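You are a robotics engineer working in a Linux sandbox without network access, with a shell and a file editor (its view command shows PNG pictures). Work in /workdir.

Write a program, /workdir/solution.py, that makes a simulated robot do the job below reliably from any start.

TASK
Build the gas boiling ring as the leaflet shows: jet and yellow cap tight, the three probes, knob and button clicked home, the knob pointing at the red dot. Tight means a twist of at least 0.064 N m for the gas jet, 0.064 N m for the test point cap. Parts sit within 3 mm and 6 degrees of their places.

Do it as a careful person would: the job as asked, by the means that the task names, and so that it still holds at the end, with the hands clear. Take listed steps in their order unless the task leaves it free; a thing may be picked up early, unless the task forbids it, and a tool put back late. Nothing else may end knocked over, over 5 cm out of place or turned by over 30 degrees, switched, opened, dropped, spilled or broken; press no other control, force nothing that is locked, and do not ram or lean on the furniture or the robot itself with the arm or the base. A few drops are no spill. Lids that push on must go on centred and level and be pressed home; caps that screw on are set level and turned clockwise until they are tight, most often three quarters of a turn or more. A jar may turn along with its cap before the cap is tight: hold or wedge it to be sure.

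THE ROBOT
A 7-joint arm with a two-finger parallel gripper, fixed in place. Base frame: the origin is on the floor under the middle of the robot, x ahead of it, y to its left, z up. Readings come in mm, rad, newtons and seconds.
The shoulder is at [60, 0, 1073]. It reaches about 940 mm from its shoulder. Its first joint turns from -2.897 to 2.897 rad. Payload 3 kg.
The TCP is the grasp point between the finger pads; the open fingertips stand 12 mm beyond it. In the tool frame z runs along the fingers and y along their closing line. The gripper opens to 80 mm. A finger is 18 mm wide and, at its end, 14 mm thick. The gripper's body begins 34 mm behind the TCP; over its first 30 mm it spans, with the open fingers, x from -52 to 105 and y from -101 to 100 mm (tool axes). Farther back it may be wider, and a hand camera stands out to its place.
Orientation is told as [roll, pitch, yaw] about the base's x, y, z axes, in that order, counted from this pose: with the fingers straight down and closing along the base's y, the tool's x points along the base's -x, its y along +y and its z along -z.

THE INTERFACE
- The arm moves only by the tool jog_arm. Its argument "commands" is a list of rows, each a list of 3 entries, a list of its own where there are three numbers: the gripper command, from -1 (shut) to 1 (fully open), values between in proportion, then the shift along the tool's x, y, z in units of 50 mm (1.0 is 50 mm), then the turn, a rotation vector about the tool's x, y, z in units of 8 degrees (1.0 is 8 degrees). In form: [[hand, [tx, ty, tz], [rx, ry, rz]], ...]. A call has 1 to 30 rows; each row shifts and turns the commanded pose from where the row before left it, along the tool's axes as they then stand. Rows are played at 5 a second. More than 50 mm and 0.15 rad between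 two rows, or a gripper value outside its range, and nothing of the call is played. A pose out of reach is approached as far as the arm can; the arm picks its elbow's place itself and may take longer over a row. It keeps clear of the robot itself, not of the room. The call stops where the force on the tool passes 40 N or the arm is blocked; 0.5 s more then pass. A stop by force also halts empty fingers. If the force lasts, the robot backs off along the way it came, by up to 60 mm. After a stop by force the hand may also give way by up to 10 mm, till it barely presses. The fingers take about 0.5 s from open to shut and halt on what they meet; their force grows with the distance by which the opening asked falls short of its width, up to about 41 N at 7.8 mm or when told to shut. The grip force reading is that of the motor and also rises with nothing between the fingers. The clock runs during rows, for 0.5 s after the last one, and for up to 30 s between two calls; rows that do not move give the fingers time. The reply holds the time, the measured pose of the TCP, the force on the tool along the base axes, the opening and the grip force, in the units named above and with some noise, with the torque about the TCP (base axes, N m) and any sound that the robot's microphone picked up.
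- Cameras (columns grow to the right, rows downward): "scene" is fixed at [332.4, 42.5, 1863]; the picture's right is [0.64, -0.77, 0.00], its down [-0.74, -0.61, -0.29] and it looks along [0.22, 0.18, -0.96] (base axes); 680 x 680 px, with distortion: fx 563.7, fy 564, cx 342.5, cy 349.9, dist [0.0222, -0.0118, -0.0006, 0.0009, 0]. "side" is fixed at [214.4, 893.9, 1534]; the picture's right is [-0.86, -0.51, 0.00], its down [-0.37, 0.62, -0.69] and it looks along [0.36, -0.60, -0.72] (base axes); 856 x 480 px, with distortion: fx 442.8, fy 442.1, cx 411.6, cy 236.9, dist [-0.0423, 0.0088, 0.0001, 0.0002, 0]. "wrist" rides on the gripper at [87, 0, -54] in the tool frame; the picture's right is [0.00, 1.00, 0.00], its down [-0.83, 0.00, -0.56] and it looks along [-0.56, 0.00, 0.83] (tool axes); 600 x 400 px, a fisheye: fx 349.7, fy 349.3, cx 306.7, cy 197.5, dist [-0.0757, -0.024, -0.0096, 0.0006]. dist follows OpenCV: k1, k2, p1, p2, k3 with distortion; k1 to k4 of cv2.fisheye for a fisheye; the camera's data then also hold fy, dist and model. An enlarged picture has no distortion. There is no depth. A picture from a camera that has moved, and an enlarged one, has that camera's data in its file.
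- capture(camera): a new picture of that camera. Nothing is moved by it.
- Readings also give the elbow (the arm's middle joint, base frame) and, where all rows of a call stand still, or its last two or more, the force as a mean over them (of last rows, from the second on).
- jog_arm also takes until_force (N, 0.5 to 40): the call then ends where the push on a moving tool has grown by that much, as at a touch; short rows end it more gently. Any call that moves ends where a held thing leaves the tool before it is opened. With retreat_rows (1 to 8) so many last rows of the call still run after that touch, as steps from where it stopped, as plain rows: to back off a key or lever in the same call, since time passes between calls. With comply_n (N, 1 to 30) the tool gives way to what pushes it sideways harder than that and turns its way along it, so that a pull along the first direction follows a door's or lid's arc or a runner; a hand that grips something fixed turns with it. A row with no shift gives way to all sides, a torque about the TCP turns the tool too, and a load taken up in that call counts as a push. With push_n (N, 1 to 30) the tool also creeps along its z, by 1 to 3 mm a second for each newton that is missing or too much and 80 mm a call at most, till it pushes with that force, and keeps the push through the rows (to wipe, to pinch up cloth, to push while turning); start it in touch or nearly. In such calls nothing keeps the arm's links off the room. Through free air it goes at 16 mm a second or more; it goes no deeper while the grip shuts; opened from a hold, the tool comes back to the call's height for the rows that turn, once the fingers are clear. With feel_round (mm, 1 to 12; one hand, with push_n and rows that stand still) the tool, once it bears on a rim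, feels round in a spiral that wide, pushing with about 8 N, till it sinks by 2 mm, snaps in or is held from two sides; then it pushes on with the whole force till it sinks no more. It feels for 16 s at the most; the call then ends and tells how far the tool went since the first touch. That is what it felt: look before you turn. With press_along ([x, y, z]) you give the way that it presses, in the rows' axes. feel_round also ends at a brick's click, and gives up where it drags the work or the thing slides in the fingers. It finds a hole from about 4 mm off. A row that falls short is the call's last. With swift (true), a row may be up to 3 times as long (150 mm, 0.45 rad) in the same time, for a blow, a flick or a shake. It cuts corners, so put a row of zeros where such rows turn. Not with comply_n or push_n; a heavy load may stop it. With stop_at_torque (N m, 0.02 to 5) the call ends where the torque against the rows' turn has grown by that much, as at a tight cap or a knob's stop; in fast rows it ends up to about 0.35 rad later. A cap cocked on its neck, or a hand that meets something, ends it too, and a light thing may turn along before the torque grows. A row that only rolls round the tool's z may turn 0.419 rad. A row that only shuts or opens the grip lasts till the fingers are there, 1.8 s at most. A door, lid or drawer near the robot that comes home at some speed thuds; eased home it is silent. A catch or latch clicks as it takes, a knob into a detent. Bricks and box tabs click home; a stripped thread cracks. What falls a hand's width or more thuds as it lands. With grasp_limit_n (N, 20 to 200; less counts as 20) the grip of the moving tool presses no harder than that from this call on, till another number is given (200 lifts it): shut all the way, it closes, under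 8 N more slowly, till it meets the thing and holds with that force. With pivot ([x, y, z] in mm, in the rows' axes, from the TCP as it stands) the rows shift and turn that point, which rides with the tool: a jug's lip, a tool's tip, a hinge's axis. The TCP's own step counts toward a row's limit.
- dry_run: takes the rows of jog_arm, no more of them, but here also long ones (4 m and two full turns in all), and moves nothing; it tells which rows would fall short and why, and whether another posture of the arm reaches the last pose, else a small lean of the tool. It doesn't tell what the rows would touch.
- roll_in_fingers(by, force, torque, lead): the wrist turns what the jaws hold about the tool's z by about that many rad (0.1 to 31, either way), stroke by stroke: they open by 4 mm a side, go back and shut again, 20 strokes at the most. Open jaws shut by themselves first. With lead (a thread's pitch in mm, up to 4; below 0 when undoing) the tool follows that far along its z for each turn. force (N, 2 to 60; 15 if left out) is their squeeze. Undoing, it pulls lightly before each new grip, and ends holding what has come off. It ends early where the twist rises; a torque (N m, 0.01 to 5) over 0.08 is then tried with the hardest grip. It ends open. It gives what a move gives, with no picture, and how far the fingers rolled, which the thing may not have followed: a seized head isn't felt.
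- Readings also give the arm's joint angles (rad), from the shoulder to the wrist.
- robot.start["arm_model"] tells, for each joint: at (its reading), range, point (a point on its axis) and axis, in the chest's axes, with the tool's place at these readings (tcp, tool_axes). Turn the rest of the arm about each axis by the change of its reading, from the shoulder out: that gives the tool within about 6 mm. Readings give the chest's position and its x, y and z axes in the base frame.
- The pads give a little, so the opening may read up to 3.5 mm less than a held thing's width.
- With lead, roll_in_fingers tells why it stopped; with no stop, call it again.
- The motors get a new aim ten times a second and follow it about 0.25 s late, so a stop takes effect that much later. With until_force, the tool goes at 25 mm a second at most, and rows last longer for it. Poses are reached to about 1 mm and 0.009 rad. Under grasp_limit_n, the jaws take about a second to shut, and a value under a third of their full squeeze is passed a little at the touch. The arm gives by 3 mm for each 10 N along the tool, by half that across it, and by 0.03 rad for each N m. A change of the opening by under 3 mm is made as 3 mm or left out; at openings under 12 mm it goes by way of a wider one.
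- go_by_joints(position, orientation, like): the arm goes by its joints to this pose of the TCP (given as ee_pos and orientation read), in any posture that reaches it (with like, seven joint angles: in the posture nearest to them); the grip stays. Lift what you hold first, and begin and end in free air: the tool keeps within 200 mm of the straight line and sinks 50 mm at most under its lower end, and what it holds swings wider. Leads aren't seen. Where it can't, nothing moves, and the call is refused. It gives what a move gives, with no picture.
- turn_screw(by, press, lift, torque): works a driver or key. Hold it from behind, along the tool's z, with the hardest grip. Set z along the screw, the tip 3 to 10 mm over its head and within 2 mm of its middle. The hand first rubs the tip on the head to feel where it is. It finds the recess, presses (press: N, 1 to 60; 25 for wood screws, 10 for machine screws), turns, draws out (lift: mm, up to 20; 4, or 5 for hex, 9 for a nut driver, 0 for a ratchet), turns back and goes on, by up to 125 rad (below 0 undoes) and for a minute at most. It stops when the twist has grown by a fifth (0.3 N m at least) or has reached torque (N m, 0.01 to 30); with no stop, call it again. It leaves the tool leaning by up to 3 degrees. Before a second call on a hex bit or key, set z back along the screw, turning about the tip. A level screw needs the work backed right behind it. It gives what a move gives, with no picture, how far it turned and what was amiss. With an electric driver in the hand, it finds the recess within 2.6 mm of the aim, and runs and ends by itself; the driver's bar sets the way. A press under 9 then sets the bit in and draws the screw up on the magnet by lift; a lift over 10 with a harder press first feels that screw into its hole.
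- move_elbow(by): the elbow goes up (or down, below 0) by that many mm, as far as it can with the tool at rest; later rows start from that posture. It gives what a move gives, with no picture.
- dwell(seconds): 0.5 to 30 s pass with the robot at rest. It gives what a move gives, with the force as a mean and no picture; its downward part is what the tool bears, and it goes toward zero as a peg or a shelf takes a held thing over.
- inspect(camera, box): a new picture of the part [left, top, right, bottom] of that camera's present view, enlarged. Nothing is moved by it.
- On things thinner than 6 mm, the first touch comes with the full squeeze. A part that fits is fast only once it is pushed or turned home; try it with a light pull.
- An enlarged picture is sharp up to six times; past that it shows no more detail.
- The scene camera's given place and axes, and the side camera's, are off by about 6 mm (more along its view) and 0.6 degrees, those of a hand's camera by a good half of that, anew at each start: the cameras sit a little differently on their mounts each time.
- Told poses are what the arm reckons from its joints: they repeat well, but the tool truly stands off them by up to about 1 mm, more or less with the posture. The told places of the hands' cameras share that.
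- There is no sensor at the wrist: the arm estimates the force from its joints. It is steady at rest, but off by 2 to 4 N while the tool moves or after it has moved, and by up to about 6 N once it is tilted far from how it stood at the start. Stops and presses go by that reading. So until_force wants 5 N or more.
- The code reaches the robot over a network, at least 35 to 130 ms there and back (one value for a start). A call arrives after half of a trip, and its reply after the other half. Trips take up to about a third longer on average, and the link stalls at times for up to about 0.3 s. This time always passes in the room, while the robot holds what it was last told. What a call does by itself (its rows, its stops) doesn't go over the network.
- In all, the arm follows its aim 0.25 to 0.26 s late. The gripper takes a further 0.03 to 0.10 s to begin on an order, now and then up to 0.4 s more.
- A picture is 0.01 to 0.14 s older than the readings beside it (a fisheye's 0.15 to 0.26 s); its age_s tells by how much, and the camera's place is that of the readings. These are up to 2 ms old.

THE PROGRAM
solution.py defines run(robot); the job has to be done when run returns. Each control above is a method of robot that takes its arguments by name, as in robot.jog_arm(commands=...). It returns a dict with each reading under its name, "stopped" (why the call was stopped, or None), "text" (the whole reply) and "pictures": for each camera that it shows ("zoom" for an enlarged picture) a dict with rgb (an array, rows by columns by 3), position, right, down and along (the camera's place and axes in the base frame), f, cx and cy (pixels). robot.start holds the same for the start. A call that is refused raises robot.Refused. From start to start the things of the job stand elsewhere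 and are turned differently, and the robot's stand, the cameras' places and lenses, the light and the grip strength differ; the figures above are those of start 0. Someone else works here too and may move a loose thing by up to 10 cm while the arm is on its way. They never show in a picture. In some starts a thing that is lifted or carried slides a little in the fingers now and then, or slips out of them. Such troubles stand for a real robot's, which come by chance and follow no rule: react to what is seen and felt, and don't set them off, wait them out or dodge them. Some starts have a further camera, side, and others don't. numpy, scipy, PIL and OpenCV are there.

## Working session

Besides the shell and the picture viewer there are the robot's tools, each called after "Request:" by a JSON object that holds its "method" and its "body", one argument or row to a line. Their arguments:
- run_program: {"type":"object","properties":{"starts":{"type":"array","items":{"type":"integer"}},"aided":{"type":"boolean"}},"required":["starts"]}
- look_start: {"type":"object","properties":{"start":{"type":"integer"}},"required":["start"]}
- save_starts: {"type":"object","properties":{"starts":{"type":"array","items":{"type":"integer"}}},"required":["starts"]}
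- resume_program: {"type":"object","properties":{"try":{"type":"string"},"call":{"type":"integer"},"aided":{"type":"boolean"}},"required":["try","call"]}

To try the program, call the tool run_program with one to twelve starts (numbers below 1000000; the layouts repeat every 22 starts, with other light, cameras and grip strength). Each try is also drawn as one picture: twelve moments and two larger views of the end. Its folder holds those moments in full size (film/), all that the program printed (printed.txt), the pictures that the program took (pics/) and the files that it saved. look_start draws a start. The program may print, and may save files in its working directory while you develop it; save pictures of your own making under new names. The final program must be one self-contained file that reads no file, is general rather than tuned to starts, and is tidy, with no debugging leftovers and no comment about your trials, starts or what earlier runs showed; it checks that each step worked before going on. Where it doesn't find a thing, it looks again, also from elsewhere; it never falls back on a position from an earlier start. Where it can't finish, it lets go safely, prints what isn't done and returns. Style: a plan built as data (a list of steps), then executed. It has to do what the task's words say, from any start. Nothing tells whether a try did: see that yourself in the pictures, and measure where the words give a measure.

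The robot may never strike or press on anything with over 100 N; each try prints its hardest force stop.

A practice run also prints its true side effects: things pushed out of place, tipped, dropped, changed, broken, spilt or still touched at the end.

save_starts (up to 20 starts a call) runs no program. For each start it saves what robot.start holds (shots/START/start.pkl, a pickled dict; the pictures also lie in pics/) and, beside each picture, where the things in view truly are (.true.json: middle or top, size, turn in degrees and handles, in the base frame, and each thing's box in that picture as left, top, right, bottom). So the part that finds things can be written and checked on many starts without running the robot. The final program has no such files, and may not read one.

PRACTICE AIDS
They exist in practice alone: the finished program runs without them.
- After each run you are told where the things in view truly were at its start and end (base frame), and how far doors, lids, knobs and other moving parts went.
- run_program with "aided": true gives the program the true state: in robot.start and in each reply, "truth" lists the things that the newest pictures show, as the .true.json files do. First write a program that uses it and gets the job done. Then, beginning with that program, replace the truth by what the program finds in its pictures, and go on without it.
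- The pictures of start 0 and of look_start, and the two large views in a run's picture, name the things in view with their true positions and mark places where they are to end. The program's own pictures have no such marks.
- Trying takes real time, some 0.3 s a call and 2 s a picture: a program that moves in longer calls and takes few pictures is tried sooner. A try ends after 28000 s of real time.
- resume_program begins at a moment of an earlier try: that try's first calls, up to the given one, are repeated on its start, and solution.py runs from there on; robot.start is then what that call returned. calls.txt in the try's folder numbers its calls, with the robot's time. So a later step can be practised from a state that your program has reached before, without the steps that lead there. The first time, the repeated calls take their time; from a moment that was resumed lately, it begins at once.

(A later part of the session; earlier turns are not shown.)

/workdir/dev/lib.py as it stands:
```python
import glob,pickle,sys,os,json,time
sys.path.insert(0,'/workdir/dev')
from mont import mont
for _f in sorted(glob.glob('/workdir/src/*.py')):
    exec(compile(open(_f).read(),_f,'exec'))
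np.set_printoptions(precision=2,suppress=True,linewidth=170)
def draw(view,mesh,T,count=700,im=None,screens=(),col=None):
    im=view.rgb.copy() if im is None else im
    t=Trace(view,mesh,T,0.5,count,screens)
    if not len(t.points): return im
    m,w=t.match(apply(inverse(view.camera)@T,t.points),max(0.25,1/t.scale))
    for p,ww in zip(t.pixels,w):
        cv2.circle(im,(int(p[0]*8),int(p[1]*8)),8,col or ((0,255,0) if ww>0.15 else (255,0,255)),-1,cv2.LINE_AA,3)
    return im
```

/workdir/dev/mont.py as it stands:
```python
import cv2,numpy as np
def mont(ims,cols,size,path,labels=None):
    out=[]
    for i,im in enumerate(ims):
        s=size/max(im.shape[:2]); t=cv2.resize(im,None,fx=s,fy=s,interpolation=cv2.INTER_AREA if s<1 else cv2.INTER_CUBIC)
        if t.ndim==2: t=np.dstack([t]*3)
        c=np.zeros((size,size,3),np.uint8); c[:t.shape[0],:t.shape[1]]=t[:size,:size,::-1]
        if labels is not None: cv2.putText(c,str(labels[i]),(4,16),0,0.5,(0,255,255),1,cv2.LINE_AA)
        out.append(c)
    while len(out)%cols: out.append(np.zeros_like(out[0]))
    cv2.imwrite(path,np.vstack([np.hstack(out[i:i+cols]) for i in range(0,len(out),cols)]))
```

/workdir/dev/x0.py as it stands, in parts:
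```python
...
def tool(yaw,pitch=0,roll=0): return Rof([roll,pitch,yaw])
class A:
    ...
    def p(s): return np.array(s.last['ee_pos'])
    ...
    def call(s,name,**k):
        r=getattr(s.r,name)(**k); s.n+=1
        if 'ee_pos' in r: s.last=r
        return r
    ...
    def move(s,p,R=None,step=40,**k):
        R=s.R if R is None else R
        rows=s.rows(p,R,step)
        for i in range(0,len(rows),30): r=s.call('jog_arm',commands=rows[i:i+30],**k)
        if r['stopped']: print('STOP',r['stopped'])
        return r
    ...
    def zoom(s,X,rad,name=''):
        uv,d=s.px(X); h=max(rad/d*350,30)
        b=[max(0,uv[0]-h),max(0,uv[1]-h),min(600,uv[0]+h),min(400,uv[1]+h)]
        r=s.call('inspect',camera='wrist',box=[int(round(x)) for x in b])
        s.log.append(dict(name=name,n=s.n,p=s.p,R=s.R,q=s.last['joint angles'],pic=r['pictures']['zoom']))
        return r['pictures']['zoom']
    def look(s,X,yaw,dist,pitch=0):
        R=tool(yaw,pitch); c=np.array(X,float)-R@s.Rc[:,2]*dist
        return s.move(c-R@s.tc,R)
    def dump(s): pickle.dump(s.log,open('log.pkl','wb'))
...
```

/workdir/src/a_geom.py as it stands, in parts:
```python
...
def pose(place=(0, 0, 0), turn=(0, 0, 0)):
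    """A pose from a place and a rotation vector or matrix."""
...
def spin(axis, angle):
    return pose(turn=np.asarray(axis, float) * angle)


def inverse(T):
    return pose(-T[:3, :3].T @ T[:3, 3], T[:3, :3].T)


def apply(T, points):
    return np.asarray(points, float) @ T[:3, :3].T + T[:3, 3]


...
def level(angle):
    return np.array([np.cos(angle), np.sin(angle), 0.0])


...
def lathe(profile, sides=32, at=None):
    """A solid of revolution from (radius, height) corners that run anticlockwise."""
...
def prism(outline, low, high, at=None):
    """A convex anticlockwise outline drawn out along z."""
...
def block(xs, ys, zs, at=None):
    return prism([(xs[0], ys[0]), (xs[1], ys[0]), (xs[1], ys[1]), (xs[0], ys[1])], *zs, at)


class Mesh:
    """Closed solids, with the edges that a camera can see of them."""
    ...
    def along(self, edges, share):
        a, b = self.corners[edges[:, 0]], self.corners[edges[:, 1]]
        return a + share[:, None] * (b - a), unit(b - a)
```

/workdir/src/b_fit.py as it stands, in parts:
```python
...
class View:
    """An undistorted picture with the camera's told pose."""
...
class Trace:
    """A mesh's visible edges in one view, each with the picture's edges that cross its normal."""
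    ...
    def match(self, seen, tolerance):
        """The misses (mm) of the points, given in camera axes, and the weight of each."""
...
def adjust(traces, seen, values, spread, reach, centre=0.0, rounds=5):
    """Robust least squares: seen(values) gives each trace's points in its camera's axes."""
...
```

View /workdir/v/a.png

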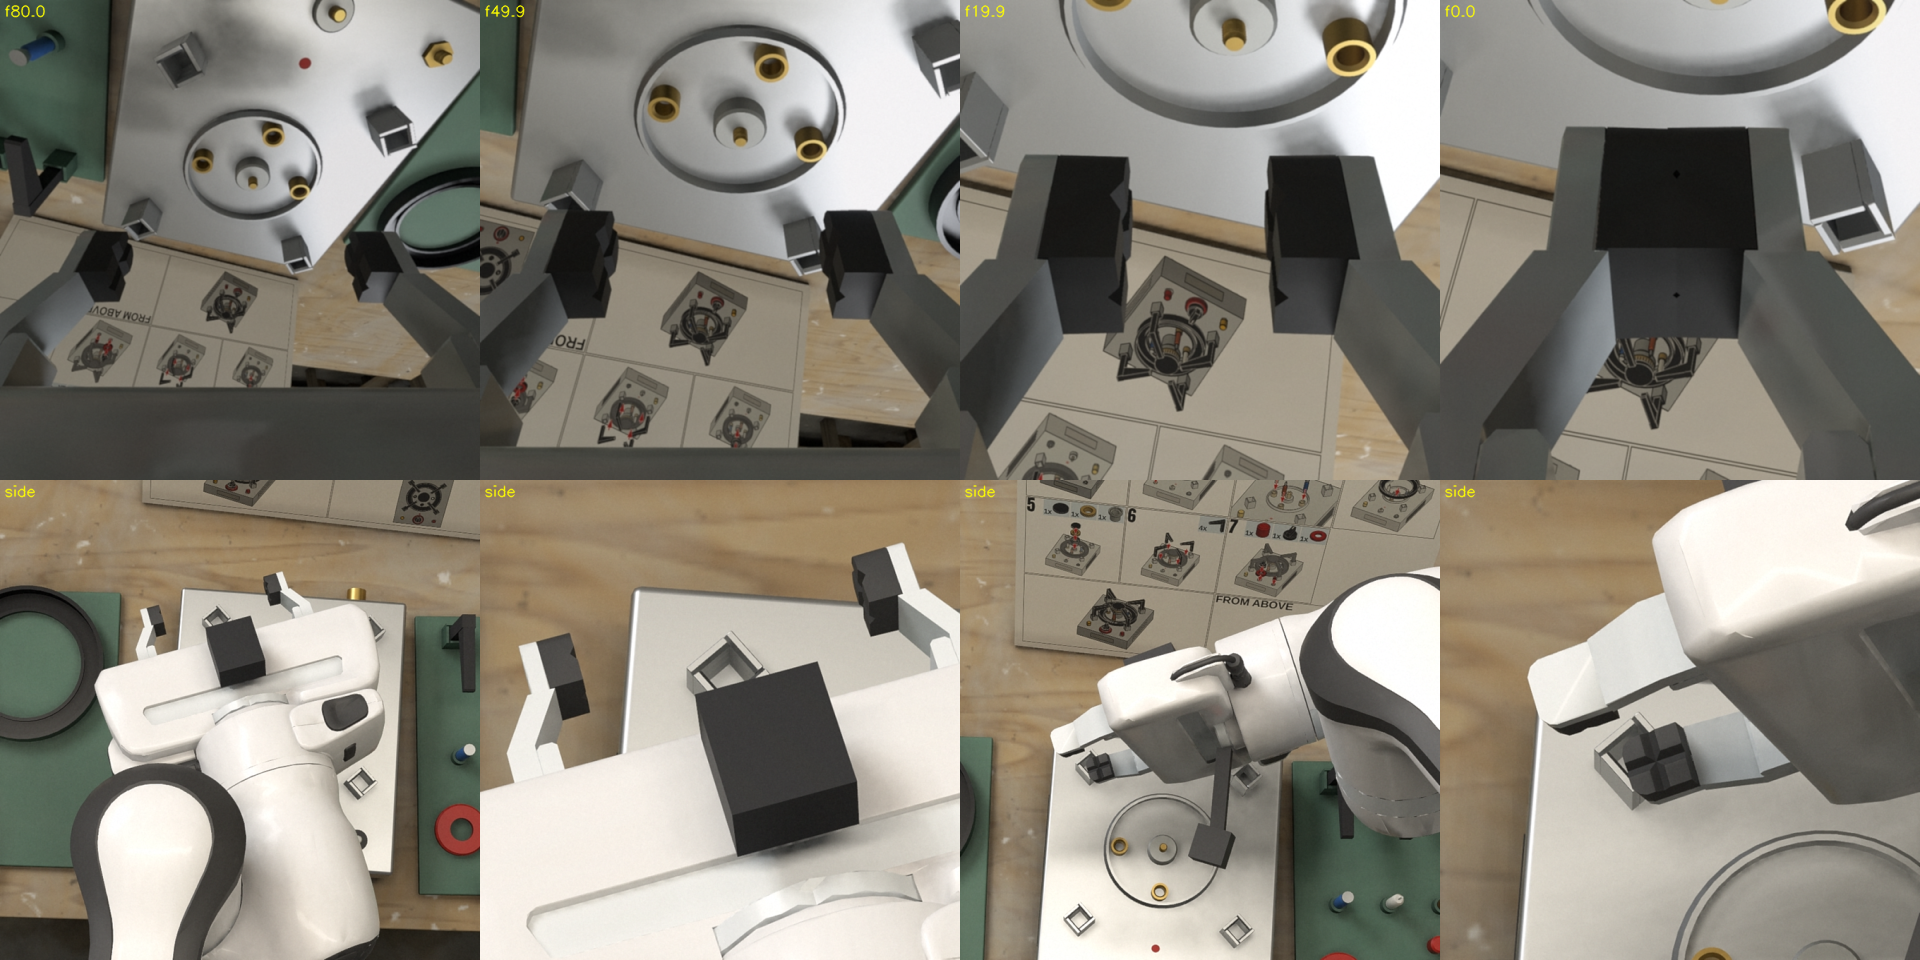

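```bash
cd /workdir; cat > dev/fitbase.py <<'E'
from lib import *
L=pickle.load(open('runs/005_start3/log.pkl','rb'))[:20]+pickle.load(open('runs/007_start3/log.pkl','rb'))[8:]
P0=dict(w=119,yf=-167,yb=121,eb=2,rp=44,pr=8.5,pi=4.8,pc=1.2,ph=12,wo=60,wi=55.5,wh=7,wb=1.8,wc=2,br=15,bh=12.5,sr=4,sh=21,rs=112,so=11.3,si=7.8,sc=1.2,sz=26,dy=-101,dr=3.8,ky=-137,kr=12,kh=8.4,ksr=4,ksh=18,kb=0.5,tx=80,hr=9,hh=4.5,tr=4,th=13.5,qr=11,qh=3.5,qsr=4,qsh=11.5,bb=1,sb=0.9)
def solids(p):
    g=type('g',(),p); at=lambda x,y,a=0:pose((x,y,0),(0,0,a))
    S=[lathe([(g.wi,0),(g.wo,0),(g.wo,g.wh-g.wc),(g.wo-g.wb,g.wh),(g.wi,g.wh)],48),peg(g.br,0,g.bh,g.bb),peg(g.sr,g.bh,g.sh,g.sb,16)]
    for x,y in((-1,0),(1,0),(0,-1)): S.append(lathe([(g.pi,0),(g.pr,0),(g.pr,g.ph),(g.pi+g.pc,g.ph),(g.pi,g.ph-g.pc)],24,at(x*g.rp,y*g.rp)))
    for k in range(4):
        a=np.pi/4+k*np.pi/2; r2=2**.5
        S.append(lathe([(g.si*r2,0),(g.so*r2,0),(g.so*r2,g.sz),((g.si+g.sc)*r2,g.sz),(g.si*r2,g.sz-2)],4,at(g.rs*np.cos(a),g.rs*np.sin(a))))
    S+=[peg(g.dr,-1,0.3,0,24,at(0,g.dy)),peg(g.kr,0,g.kh,g.bb,32,at(0,g.ky)),peg(g.ksr,g.kh,g.ksh,g.kb,16,at(0,g.ky)),
        peg(g.hr,0,g.hh,0,6,at(-g.tx,g.ky,np.pi/6)),peg(g.tr,g.hh,g.th,g.sb,16,at(-g.tx,g.ky)),peg(g.qr,0,g.qh,0,32,at(g.tx,g.ky)),peg(g.qsr,g.qh,g.qsh,g.kb,16,at(g.tx,g.ky))]
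    S.append(block((-g.w,g.w),(g.yf,g.yb),(-60,-g.eb)))
    return S
if __name__=='__main__':
    V=[View(l['pic']) for l in L]
    keys=list(P0); p=dict(P0); mesh=Mesh(*solids(p))
    T0=pose((563.2,181.75,809),(0,0,np.radians(-92.4)))
    v=np.zeros(12); v[6:]=[0,-2,-1,.006,-.002,-.003]
    def unpack(v): return T0@pose(v[:3],v[3:6]),pose(v[6:9],v[9:12])
    for reach,dims in((2,0),(2,0),(1.5,1),(1.5,1),(1,1),(1,1),(0.7,1),(0.7,1),(0.7,1),(0.5,1),(0.5,1)):
        T,M=unpack(v)
        for w in V: w.camera=w.told@M
        tr=[Trace(w,mesh,T,reach,700) for w in V]
        def seen(x):
            T,M=unpack(x)
            if dims: mesh.corners=np.vstack([c for c,_ in solids(dict(zip(keys,x[12:])))])
            return [apply(inverse(t.view.told@M)@T,mesh.along(t.edges,t.share)[0]) for t in tr]
        x=np.r_[v,[p[k] for k in keys] if dims else []]
        sp=[10,10,10,.01,.01,.05,3,3,3,.008,.008,.008]+([0.3 if k in('pc','sc','kb','bb','sb','eb') else 1.5 for k in keys] if dims else [])
        x=adjust(tr,seen,x,sp,reach,np.r_[np.zeros(12),x[12:]])
        v=x[:12]
        if dims: p=dict(zip(keys,x[12:])); mesh=Mesh(*solids(p))
        print(reach,v[:3],np.degrees(v[3:6]),v[6:9],np.degrees(v[9:]))
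    print({k:round(float(x),2) for k,x in p.items()}); T,M=unpack(v); print(T)
    pickle.dump((T,M,p),open('dev/base3.pkl','wb'))
    for w in V: w.camera=w.told@M
    # per-station residual pose
    st={}
    for w,l in zip(V,L): st.setdefault(tuple(np.round(l['p']/3)),[]).append(w)
    for k,ws in st.items():
        x=np.zeros(4)
        for reach in(1,0.5):
            f=lambda x:pose(x[:3])@T@spin(Z,x[3])
            tr=[Trace(w,mesh,f(x),reach,700) for w in ws]
            x=adjust(tr,lambda x:[apply(inverse(t.view.camera)@f(x),t.points) for t in tr],x,[3,3,3,.03],reach)
        print(np.array(k)*3,x[:3],np.degrees(x[3]).round(2))
    mont([draw(V[i],mesh,T,500) for i in (20,21,23,25,26,37)],3,600,'v/a.png')
E
time python3 dev/fitbase.py
```

```text
2 [ 0.09 -0.2   1.52] [-0.15  0.05 -0.22] [ 0.44 -0.86 -2.96] [ 0.46 -0.22 -0.01]
2 [ 0.08 -0.21  1.56] [-0.16  0.05 -0.21] [ 0.43 -0.81 -3.06] [ 0.47 -0.22 -0.02]
1.5 [ 0.07 -0.14  1.78] [ 0.02  0.01 -0.19] [ 0.4  -0.89 -2.94] [ 0.45 -0.21 -0.04]
1.5 [ 0.07 -0.14  1.76] [ 0.03  0.   -0.19] [ 0.4  -0.9  -2.92] [ 0.45 -0.21 -0.05]
1 [ 0.06 -0.13  1.73] [ 0.04  0.01 -0.19] [ 0.39 -0.92 -2.9 ] [ 0.45 -0.21 -0.05]
1 [ 0.06 -0.13  1.73] [ 0.05  0.01 -0.19] [ 0.4  -0.92 -2.89] [ 0.45 -0.21 -0.05]
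0.7 [ 0.05 -0.13  1.71] [ 0.06  0.01 -0.17] [ 0.41 -0.95 -2.82] [ 0.44 -0.21 -0.06]
0.7 [ 0.05 -0.13  1.71] [ 0.06  0.01 -0.18] [ 0.42 -0.95 -2.82] [ 0.44 -0.22 -0.05]
0.7 [ 0.05 -0.13  1.71] [ 0.06  0.01 -0.18] [ 0.43 -0.95 -2.82] [ 0.44 -0.22 -0.05]
0.5 [ 0.03 -0.13  1.7 ] [ 0.06  0.01 -0.16] [ 0.44 -0.99 -2.78] [ 0.44 -0.22 -0.07]
0.5 [ 0.02 -0.12  1.7 ] [ 0.06  0.01 -0.14] [ 0.44 -1.   -2.78] [ 0.43 -0.22 -0.08]
{'w': 118.91, 'yf': -167.14, 'yb': 119.02, 'eb': 1.83, 'rp': 44.02, 'pr': 8.49, 'pi': 4.96, 'pc': 1.4, 'ph': 11.93, 'wo': 60.01, 'wi': 54.86, 'wh': 7.9, 'wb': 2.39, 'wc': 3.9, 'br': 14.92, 'bh': 12.19, 'sr': 3.8, 'sh': 20.77, 'rs': 112.05, 'so': 11.32, 'si': 7.42, 'sc': 1.26, 'sz': 25.87, 'dy': -101.06, 'dr': 3.83, 'ky': -137.04, 'kr': 12.08, 'kh': 8.44, 'ksr': 3.94, 'ksh': 17.78, 'kb': -0.06, 'tx': 80.0, 'hr': 9.02, 'hh': 4.77, 'tr': 3.87, 'th': 13.75, 'qr': 10.86, 'qh': 3.76, 'qsr': 4.03, 'qsh': 11.64, 'bb': 1.18, 'sb': 0.88}
[[ -0.04   1.    -0.   563.08]
 [ -1.    -0.04  -0.   181.73]
 [ -0.     0.     1.   810.7 ]
 [  0.     0.     0.     1.  ]]
[ 468.  156. 1005.] [ 0.17 -0.05 -0.36] -0.03
[ 528.  105. 1005.] [ 0.01  0.1  -0.17] -0.01
[ 597.  117. 1005.] [ 0.02  0.12 -0.24] 0.03
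[ 486.  234. 1005.] [-0.07 -0.11  0.01] -0.01
[ 534.  261. 1005.] [0.11 0.24 0.14] 0.02
[534. 189. 921.] [-0.3   0.17 -0.13] -0.0
[459. 162. 924.] [ 0.07 -0.37  0.2 ] -0.02
[525. 183. 912.] [-0.09  0.04  0.17] -0.01
[528. 165. 909.] [-0.    0.1  -0.11] 0.0
[522. 183. 951.] [-0.09 -0.22  0.16] -0.02
[ 534.  198. 1047.] [-0.03  0.13 -0.06] -0.0
real	0m56.176s
user	1m42.780s
sys	0m2.109s
```

View /workdir/v/a.png

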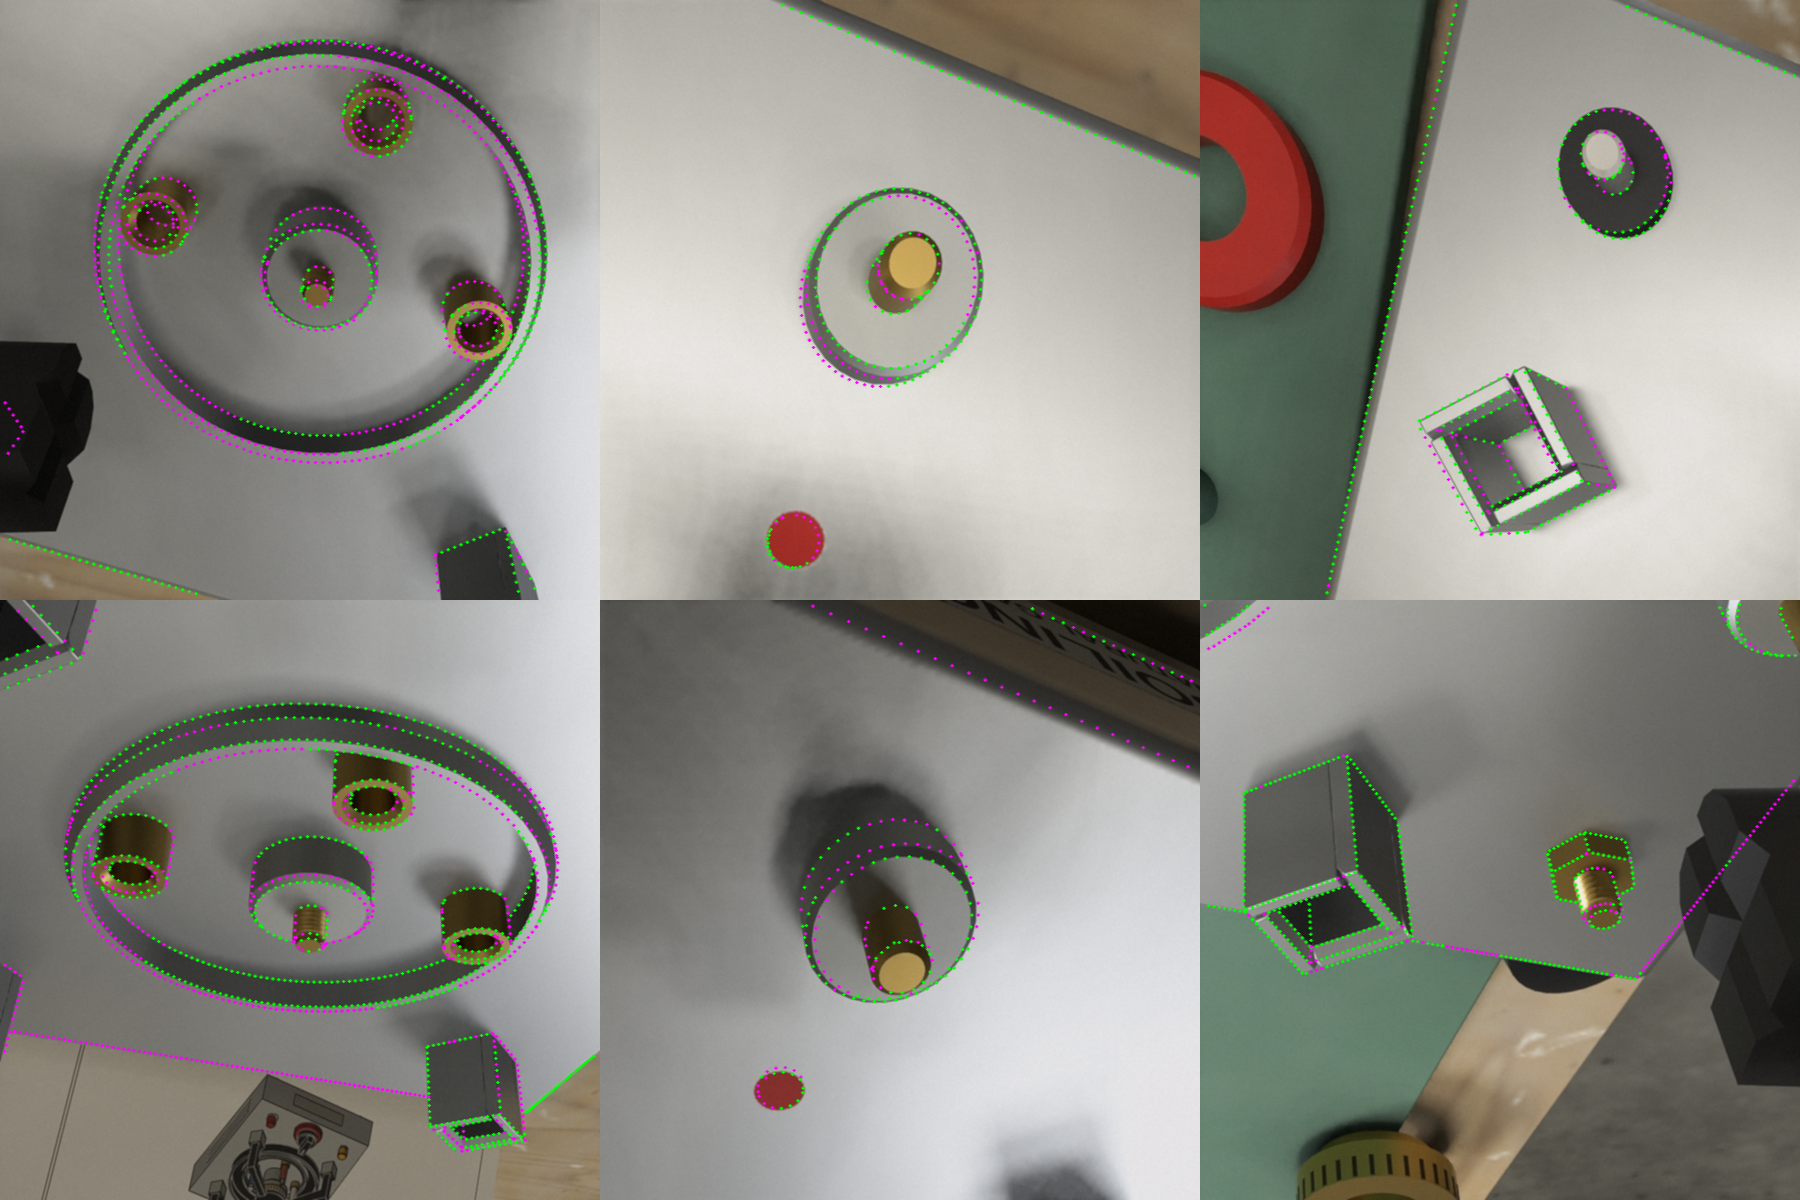

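```bash
cd /workdir
cat > dev/e3.py <<'E'
def run(robot):
    a=A(robot)
    T={}
    for t in robot.start['truth']: T.setdefault(t['name'],[]).append(t)
    a.move([a.p[0],a.p[1],1050])
    p=robot.start['pictures']['scene']
    a.move([450,-150,1020],tool(0)); a.call('dwell',seconds=0.5)
    r=a.call('capture',camera='wrist'); im=r['pictures']['wrist']['rgb'].astype(float)
    pic=a.zoom([430,-210,750],90,'y'); im=pic['rgb'].astype(float)
    m=(im[...,0]>2.6*im[...,2])&(im[...,1]>2*im[...,2])&(im[...,0]>90); yy,xx=np.nonzero(m); u,v=np.median(xx),np.median(yy)
    d=np.array([(u-pic['cx'])/pic['f'],(v-pic['cy'])/pic['f'],1])@np.array([pic['right'],pic['down'],pic['along']]); Y=pic['position']+d*(757-pic['position'][2])/d[2]; print(Y)
    T['yellow']=[dict(centre=Y,size=[20,20,20])]
    T['pan rest']=T['pan rest'][::-1]
    plan={'gas jet':[(-0.9,0.4,170),(2.0,-0.3,190),(1.1,-0.55,200)],'yellow':[(0,0.4,170),(-1.2,-0.5,200),(1.1,-0.55,200)],
      'thermocouple':[(1.0,-0.45,230),(0.4,0.3,200)],'igniter':[(0.5,-0.45,230),(0.4,0.3,200)],'pilot burner':[(0.5,-0.45,230),(0.4,0.3,200)],
      'gas knob':[(1.1,-0.55,200),(0.5,0.45,190)],'spark button':[(1.0,-0.5,220),(0.3,0.4,190)],'knob bezel':[(0.5,-0.45,220),(0.3,0.4,190)],
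      'pan rest':[(1.5,-0.6,260),(0.8,-0.2,220),(2.2,0,240),(0,0.5,220)],
      'burner cap':[(-0.6,-0.5,240),(0.2,-0.62,220),(0.5,0.4,200)],'flame ring':[(0,-0.66,230),(-0.6,-0.55,230),(0.6,0.45,200)],'burner body':[(0.4,-0.62,230),(1.0,0.15,200)],'spill ring':[(0,-0.5,330),(0.7,0.35,250),(-0.8,0,260)]}
    for n,vs in plan.items():
        t=T[n][0]; c=np.array(t['centre'],float)
        for yaw,pitch,dist in vs:
            R=tool(yaw,pitch); tp=c-R@a.Rc[:,2]*dist-R@a.tc
            a.move([a.p[0],a.p[1],max(a.p[2],950)]); a.move([tp[0],tp[1],max(tp[2],950)],R)
            a.look(c,yaw,dist,pitch); a.call('dwell',seconds=0.5)
            a.zoom(c,max(t['size'])*0.62+5,n)
    a.dump()
E
cat dev/x0.py dev/e3.py > solution.py
```

```text
(no output)
```

Request:
{"method": "run_program", "body": {
  "starts": [3],
  "aided": true
}}

```text
start 3: the program ran to its end; ended at 209 s after 170 calls; force stops 0; side effects: none; picture: runs/008_start3/film.png
truly, at the start (base frame, mm): gas boiling ring middle [548.0, 182.0, 788.0], turned -93.0 degrees; spill ring middle [613.0, 466.0, 757.0], turned 118.0 degrees; burner body middle [467.0, 709.0, 762.0], turned -117.0 degrees; flame ring middle [394.0, 525.0, 757.0], turned -33.0 degrees; burner cap middle [378.0, 359.0, 752.0], turned 111.0 degrees; pan rest middle [622.0, -6.0, 787.0], turned 1.0 degrees; pan rest middle [623.0, -66.0, 787.0], turned 1.0 degrees; pan rest middle [624.0, -126.0, 787.0], turned 1.0 degrees; pan rest middle [625.0, -186.0, 787.0], turned 1.0 degrees; knob bezel middle [443.0, -13.0, 752.0], turned -89.0 degrees; gas jet middle [525.0, -287.0, 747.0], turned 63.0 degrees; igniter middle [524.0, -67.0, 774.0], turned -89.0 degrees; thermocouple middle [525.0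, -122.0, 776.0], turned -89.0 degrees; pilot burner middle [523.0, -12.0, 773.0], turned -89.0 degrees; gas knob middle [379.0, -56.0, 762.0], turned -171.0 degrees; spark button middle [482.0, -117.0, 756.0], turned 136.0 degrees
truly, at the end (base frame, mm): gas boiling ring middle [548.0, 182.0, 788.0], turned -93.0 degrees; spill ring middle [613.0, 466.0, 757.0], turned 118.0 degrees; burner body middle [467.0, 709.0, 762.0], turned -117.0 degrees; flame ring middle [394.0, 525.0, 757.0], turned -33.0 degrees; burner cap middle [378.0, 359.0, 752.0], turned 111.0 degrees; pan rest middle [622.0, -6.0, 787.0], turned 1.0 degrees; pan rest middle [623.0, -66.0, 787.0], turned 1.0 degrees; pan rest middle [624.0, -126.0, 787.0], turned 1.0 degrees; pan rest middle [625.0, -186.0, 787.0], turned 1.0 degrees; knob bezel middle [443.0, -13.0, 752.0], turned -89.0 degrees; gas jet middle [525.0, -287.0, 747.0], turned 63.0 degrees; igniter middle [524.0, -67.0, 774.0], turned -89.0 degrees; thermocouple middle [525.0, -122.0, 776.0], turned -89.0 degrees; pilot burner middle [523.0, -12.0, 773.0], turned -89.0 degrees; gas knob middle [379.0, -56.0, 762.0], turned -171.0 degrees; spark button middle [482.0, -117.0, 756.0], turned 136.0 degrees
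[ 397.83868242 -165.83159627  757.        ]
```

```bash
cd /workdir; cat > /tmp/m.py <<'E'
import sys;sys.path.insert(0,'dev')
from lib import *
L=pickle.load(open('runs/008_start3/log.pkl','rb'))
mont([l['pic']['rgb'][::-1,::-1] for l in L],7,280,'v/a.png',[f"{i} {l['name']}" for i,l in enumerate(L)])
E
python3 /tmp/m.py
```

```text
(no output)
```

View /workdir/v/a.png

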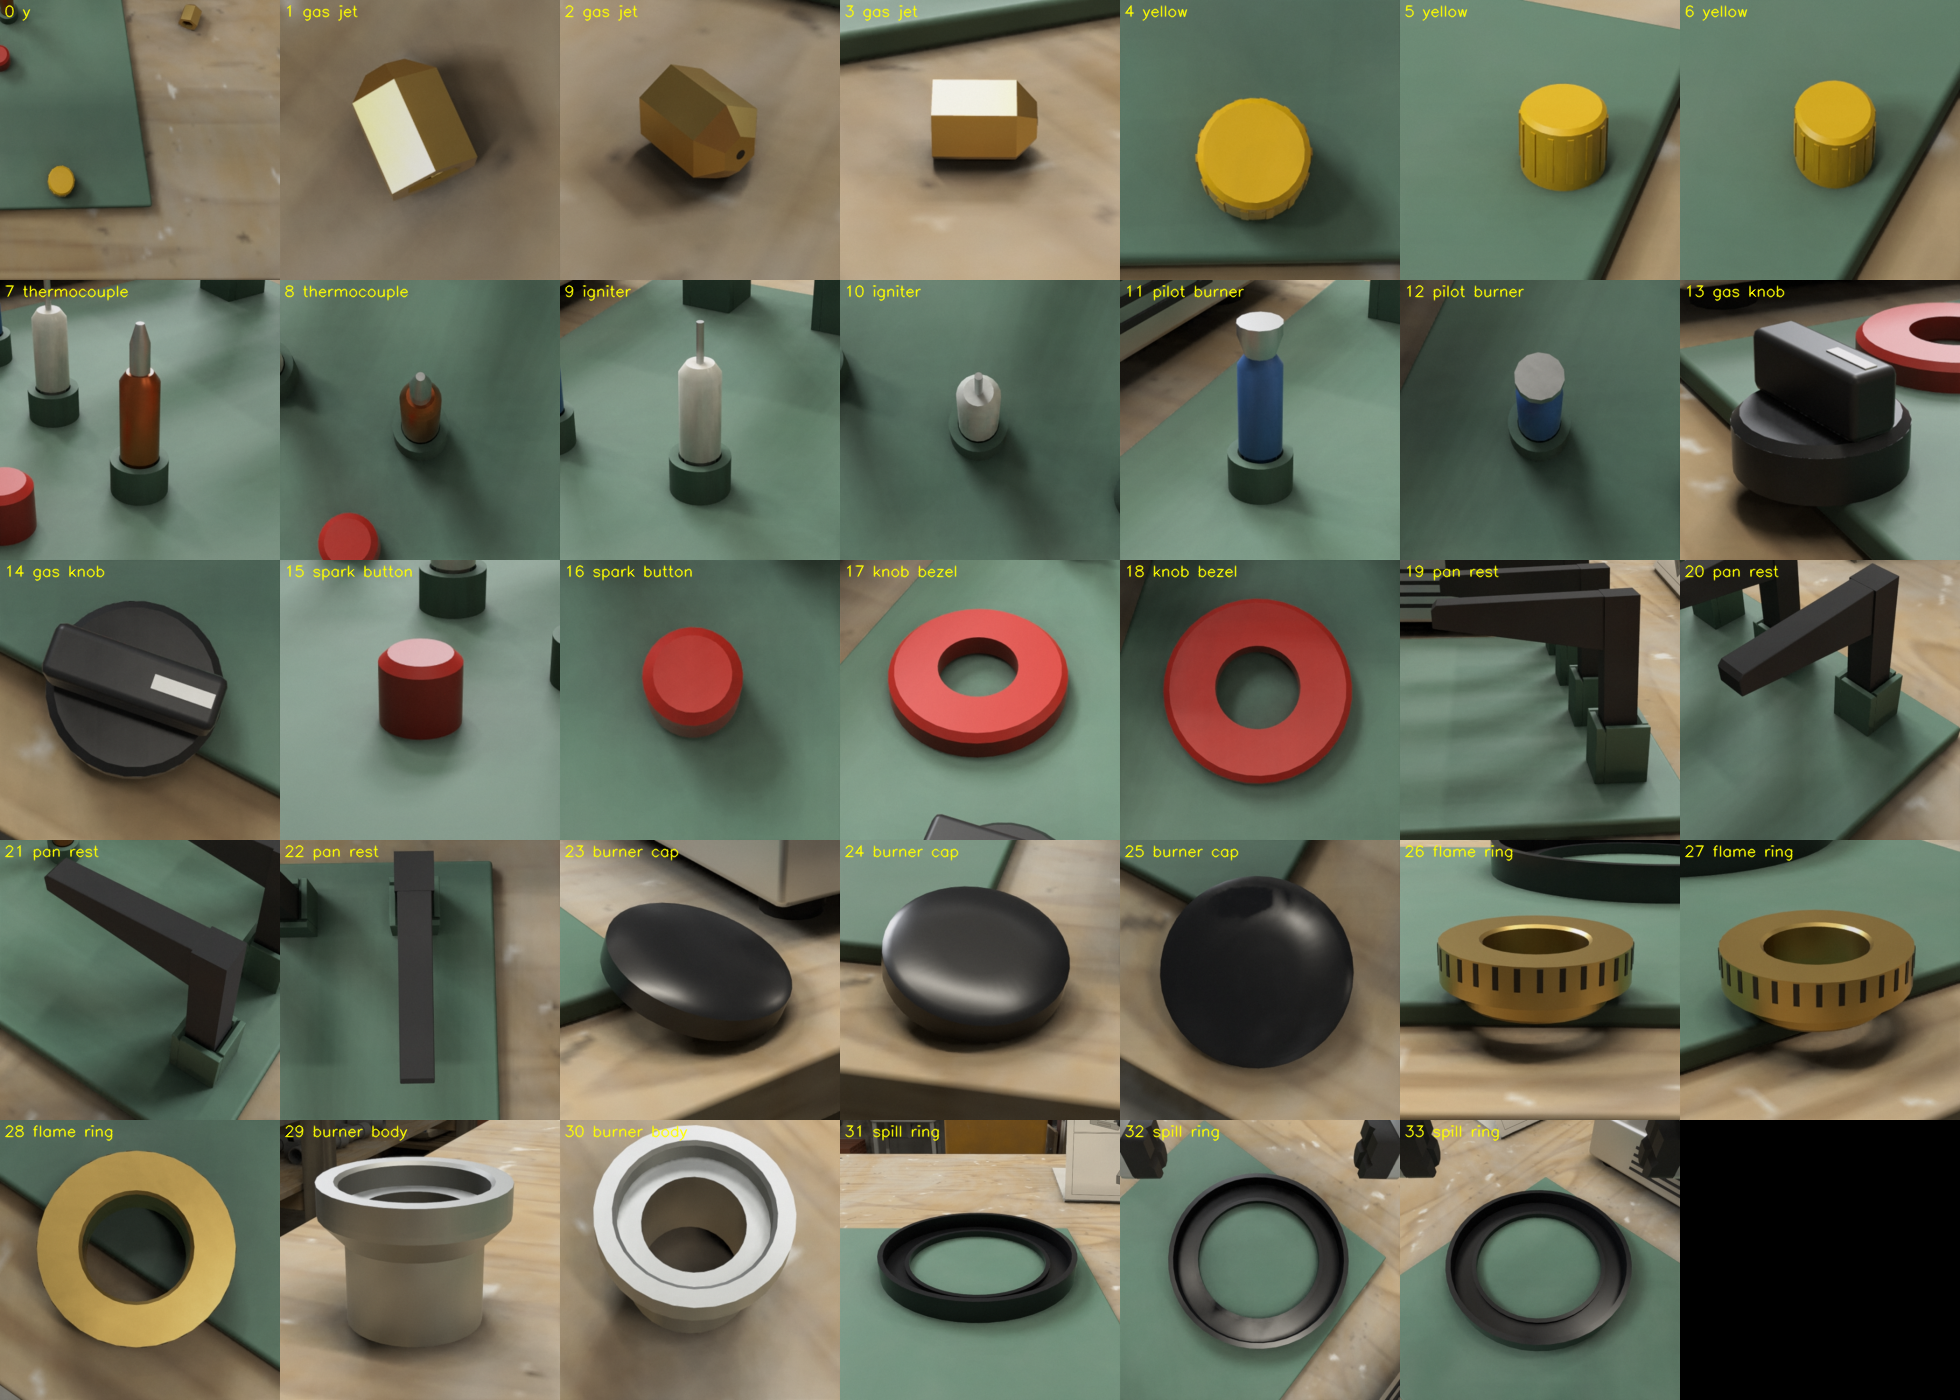

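```bash
cd /workdir; cat > dev/pfit.py <<'E'
from lib import *
class G(dict):
    __getattr__=dict.__getitem__
def pfit(fn,P0,V,T0,free=(3,3,3,.05,.05,.001),sched=((3,0),(2,0),(2,1),(1.5,1),(1,1),(1,1),(.7,1),(.5,1),(.5,1),(.4,1)),jit=0.3,screens=None,count=600,fixed=()):
    keys=[k for k in P0 if k not in fixed]; p=G(P0); mesh=Mesh(*fn(p)); v=np.zeros(6+3*len(V))
    Ti=lambda x,i:pose(x[6+3*i:9+3*i])@T0@pose(x[:3],x[3:6])
    for reach,dims in sched:
        tr=[Trace(w,mesh,Ti(v,i),reach,count,screens[i] if screens else ()) for i,w in enumerate(V)]
        n=len(v)
        def seen(x):
            if dims: mesh.corners=np.vstack([c for c,_ in fn(G(P0,**dict(zip(keys,x[n:]))))])
            return [apply(inverse(t.view.camera)@Ti(x,i),mesh.along(t.edges,t.share)[0]) for i,t in enumerate(tr)]
        x=np.r_[v,[p[k] for k in keys] if dims else []]
        x=adjust(tr,seen,x,list(free)+[jit*0.3]*(3*len(V))+([0.7]*len(keys) if dims else []),reach,np.r_[np.zeros(n),x[n:]])
        v=x[:n]
        if dims: p=G(P0,**dict(zip(keys,x[n:]))); mesh=Mesh(*fn(p))
    T=T0@pose(v[:3],v[3:6])
    print({k:round(float(x),2) for k,x in p.items()},'\n    at',T[:3,3],'axis',T[:3,2])
    return [draw(w,mesh,Ti(v,i),350,screens=screens[i] if screens else ()) for i,w in enumerate(V)],T
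E
cat > dev/fitparts.py <<'E'
from pfit import *
L=pickle.load(open('runs/005_start3/log.pkl','rb'))[20:]+pickle.load(open('runs/008_start3/log.pkl','rb'))
_,M,_=pickle.load(open('dev/base3.pkl','rb'))
def views(n,skip=()): return [View(l['pic'],M) for i,l in enumerate([l for l in L if l['name']==n]) if i not in skip]
d=np.radians
def holder(g): return lathe([(g.hi,0),(g.ho,0),(g.ho,g.hh),(g.hi,g.hh)],24)
H=dict(hi=6.3,ho=8.3,hh=10)
jobs={
'gas jet':(lambda g:[lathe([(0,g.d),(g.ri,g.d),(g.ri,g.c),(g.ri+g.c,0),(g.r,0),(g.r,g.h1),(g.rt,g.h),(0,g.h)],6)],dict(r=8.5,h1=15.5,h=20,rt=4,ri=4.6,c=0.8,d=10),None),
'yellow':(lambda g:[peg(g.r,0,g.h,g.b,24)],dict(r=9,h=16,b=1.5),pose((397.8,-165.8,748))),
'igniter':(lambda g:[holder(g),lathe([(0,g.z0),(g.r,g.z0),(g.r,g.z1),(g.r2,g.z2),(g.r3,g.z2),(g.r3,g.h),(0,g.h)],16)],dict(H,z0=11,r=6,z1=37,r2=3.8,z2=40,r3=1.2,h=53),pose((524,-67,748))),
'thermocouple':(lambda g:[holder(g),lathe([(0,g.z0),(g.r,g.z0),(g.r,g.z1),(g.r2,g.z2),(g.r3,g.z2),(g.r3,g.z3),(g.r4,g.h),(0,g.h)],16)],dict(H,z0=11,r=6,z1=37,r2=3.8,z2=40,r3=3,z3=50,r4=1.2,h=56),pose((525,-122,748))),
'pilot burner':(lambda g:[holder(g),lathe([(0,g.z0),(g.r,g.z0),(g.r,g.z1),(g.r2,g.z2),(g.r3,g.z3),(g.r3,g.h),(0,g.h)],16)],dict(H,z0=11,r=6,z1=37,r2=3.8,z2=40,r3=5.8,z3=46,h=50),pose((523,-12,748))),
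'gas knob':(lambda g:[peg(g.r,0,g.h1,g.b,32),block((-g.w,g.w),(-g.l,g.l),(g.h1,g.h)),block((-g.pw,g.pw),(g.p0,g.p1),(g.h-1,g.h+.2))],dict(r=20,h1=14,b=1.5,w=6,l=19,h=28,pw=2,p0=5,p1=18),pose((379,-56,748),(0,0,d(-171)))),
'spark button':(lambda g:[peg(g.r,0,g.h,g.b,32)],dict(r=9,h=16,b=2),pose((482,-117,748))),
'knob bezel':(lambda g:[lathe([(g.ri,0),(g.r,0),(g.r,g.h-g.b),(g.r-g.b,g.h),(g.ri,g.h)])],dict(r=28,h=8,b=2,ri=12.6),pose((443,-13,748))),
'pan rest':(lambda g:[block((-g.a,g.a),(-g.a,g.a),(0,g.h)),prism([(-g.l,g.z1),(-g.a,g.z0),(-g.a,g.h2),(-g.l2,g.h3),(-g.l,g.z2)],-g.w,g.w,spin(X,np.pi/2))],dict(a=7,h=80,l=74,z1=68,z0=58,h2=80,l2=70,h3=80,z2=77,w=6),pose((625,-186,787),(0,0,d(1)))@spin(Y,d(-2))@pose((33.5,0,-40))),
'burner cap':(lambda g:[lathe([(0,0),(g.rs,0),(g.rs,g.z0),(g.r,g.z0),(g.r,g.z1),(g.r2,g.z2),(0,g.h)])],dict(rs=15,z0=6,r=29,z1=13,r2=18,z2=15.5,h=16),None),
'flame ring':(lambda g:[lathe([(g.ri,0),(g.rs-g.c2,0),(g.rs,g.c2),(g.rs,g.z0),(g.r,g.z0),(g.r,g.h),(g.ri+g.c,g.h),(g.ri,g.h-g.c)])],dict(ri=15.5,rs=22,c2=1,z0=7,r=29,h=19,c=1.2),pose((394,525,748))),
'burner body':(lambda g:[lathe([(g.ri,0),(g.rs,0),(g.rs,g.za),(g.rb,g.z0),(g.r,g.z0),(g.r,g.h),(g.rr+g.c,g.h),(g.rr,g.h-g.c),(g.rr,g.zr),(g.ri,g.zr)])],dict(ri=15.6,rs=21,za=26,rb=23,z0=33,r=29,h=44,rr=22.5,c=1.2,zr=37),pose((467,709,740))),
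'spill ring':(lambda g:[lathe([(g.ri,0),(g.r,0),(g.r,g.h),(g.r2,g.h),(g.r2,g.zf),(g.r3,g.zf),(g.r3,g.hi),(g.ri,g.hi)],48)],dict(ri=60.7,r=86.5,h=18,r2=81.5,zf=4,r3=64,hi=7),pose((613,466,748))),
}
def best_start(fn,P,V,cands):
    mesh=Mesh(*fn(G(P))); out=[]
    for T in cands:
        for reach in (4,2,1):
            tr=[Trace(w,mesh,T,reach,200) for w in V]
            x=adjust(tr,lambda x:[apply(inverse(t.view.camera)@T@pose(x[:3],x[3:]),t.points) for t in tr],np.zeros(6),[3,3,3,.1,.1,.1],reach); T=T@pose(x[:3],x[3:])
        out.append((np.mean([t.match(apply(inverse(t.view.camera)@T@inverse(pose(x[:3],x[3:]))@pose(x[:3],x[3:]),t.points),.5)[1].mean() for t in tr]),T))
    return max(out,key=lambda o:o[0])[1]
ims=[]
for n in sys.argv[1:] or jobs:
    fn,P,T0=jobs[n]; V=views(n,{'pan rest':(0,1),'burner cap':(1,)}.get(n,())); free=(3,3,.3,.01,.01,.001)
    if n=='gas jet': T0=best_start(fn,P,V,[pose((525,-287,747.4),(0,0,a))@spin(Y,np.pi/2)@spin(Z,np.pi/6)@pose((0,0,-10)) for a in np.arange(12)*np.pi/6]); free=(3,3,3,.05,.05,.05)
    if n=='burner cap': T0=best_start(fn,P,V,[pose((378,359,752),level(a)*d(18))@pose((0,0,-8)) for a in np.arange(8)*np.pi/4]); free=(3,3,3,.05,.05,.001)
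    if n in('gas knob','pan rest'): free=(3,3,.3,.02,.02,.05)
    print(n,end=' '); i,T=pfit(fn,P,V,T0,free); ims+=[x[::-1,::-1] for x in (i[1],i[-2] if n!='pan rest' else i[0])]
mont(ims,7,280,'v/a.png')
E
time python3 dev/fitparts.py
```

```text
gas jet {'r': 8.54, 'h1': 16.03, 'h': 20.01, 'rt': 3.99, 'ri': 4.3, 'c': 1.07, 'd': 10.46} 
    at [ 516.85 -282.12  748.13] axis [ 0.89 -0.46  0.  ]
yellow {'r': 9.05, 'h': 15.0, 'b': 1.03} 
    at [ 391.85 -165.12  748.78] axis [-0.  0.  1.]
igniter {'hi': 6.0, 'ho': 9.02, 'hh': 11.44, 'z0': 11.39, 'r': 6.04, 'z1': 38.19, 'r2': 4.07, 'z2': 41.17, 'r3': 1.02, 'h': 53.19} 
    at [524.26 -66.99 748.45] axis [-0. -0.  1.]
thermocouple {'hi': 6.19, 'ho': 8.99, 'hh': 11.52, 'z0': 11.38, 'r': 5.99, 'z1': 37.85, 'r2': 4.05, 'z2': 41.07, 'r3': 2.99, 'z3': 49.96, 'r4': 1.22, 'h': 56.12} 
    at [ 525.05 -122.02  748.61] axis [-0.  0.  1.]
pilot burner {'hi': 6.24, 'ho': 9.04, 'hh': 11.5, 'z0': 11.28, 'r': 5.95, 'z1': 38.26, 'r2': 3.95, 'z2': 40.99, 'r3': 6.06, 'z3': 47.16, 'h': 50.07} 
    at [523.35 -11.83 748.53] axis [-0.  0.  1.]
gas knob {'r': 20.0, 'h1': 13.06, 'b': 2.04, 'w': 4.99, 'l': 18.6, 'h': 28.32, 'pw': 1.58, 'p0': 3.88, 'p1': 17.07} 
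    at [379.09 -54.9  748.4 ] axis [-0.01 -0.    1.  ]
spark button {'r': 9.02, 'h': 16.03, 'b': 2.0} 
    at [ 482.52 -116.09  748.13] axis [-0. -0.  1.]
knob bezel {'r': 28.05, 'h': 7.92, 'b': 2.0, 'ri': 12.49} 
    at [443.43 -12.53 748.53] axis [-0. -0.  1.]
pan rest {'a': 6.98, 'h': 80.64, 'l': 73.89, 'z1': 71.97, 'z0': 58.85, 'h2': 80.59, 'l2': 70.81, 'h3': 80.63, 'z2': 78.72, 'w': 5.93} 
    at [ 659.69 -184.    748.22] axis [-0.04 -0.    1.  ]
burner cap {'rs': 15.0, 'z0': 5.7, 'r': 28.99, 'z1': 13.23, 'r2': 18.0, 'z2': 15.5, 'h': 16.0} 
    at [379.31 360.96 745.48] axis [-0.27 -0.17  0.95]
flame ring {'ri': 15.9, 'rs': 20.95, 'c2': -0.13, 'z0': 6.91, 'r': 29.05, 'h': 18.99, 'c': 1.03} 
    at [393.07 525.62 748.73] axis [-0. -0.  1.]
burner body {'ri': 15.47, 'rs': 21.03, 'za': 26.0, 'rb': 23.0, 'z0': 34.08, 'r': 29.05, 'h': 44.07, 'rr': 22.53, 'c': 1.23, 'zr': 36.07} 
    at [465.7  709.99 740.56] axis [-0. -0.  1.]
spill ring {'ri': 60.87, 'r': 86.67, 'h': 17.12, 'r2': 81.94, 'zf': 2.54, 'r3': 64.75, 'hi': 6.16} 
    at [612.33 467.02 748.75] axis [-0.  0.  1.]
real	0m9.311s
user	0m15.989s
sys	0m0.172s
```

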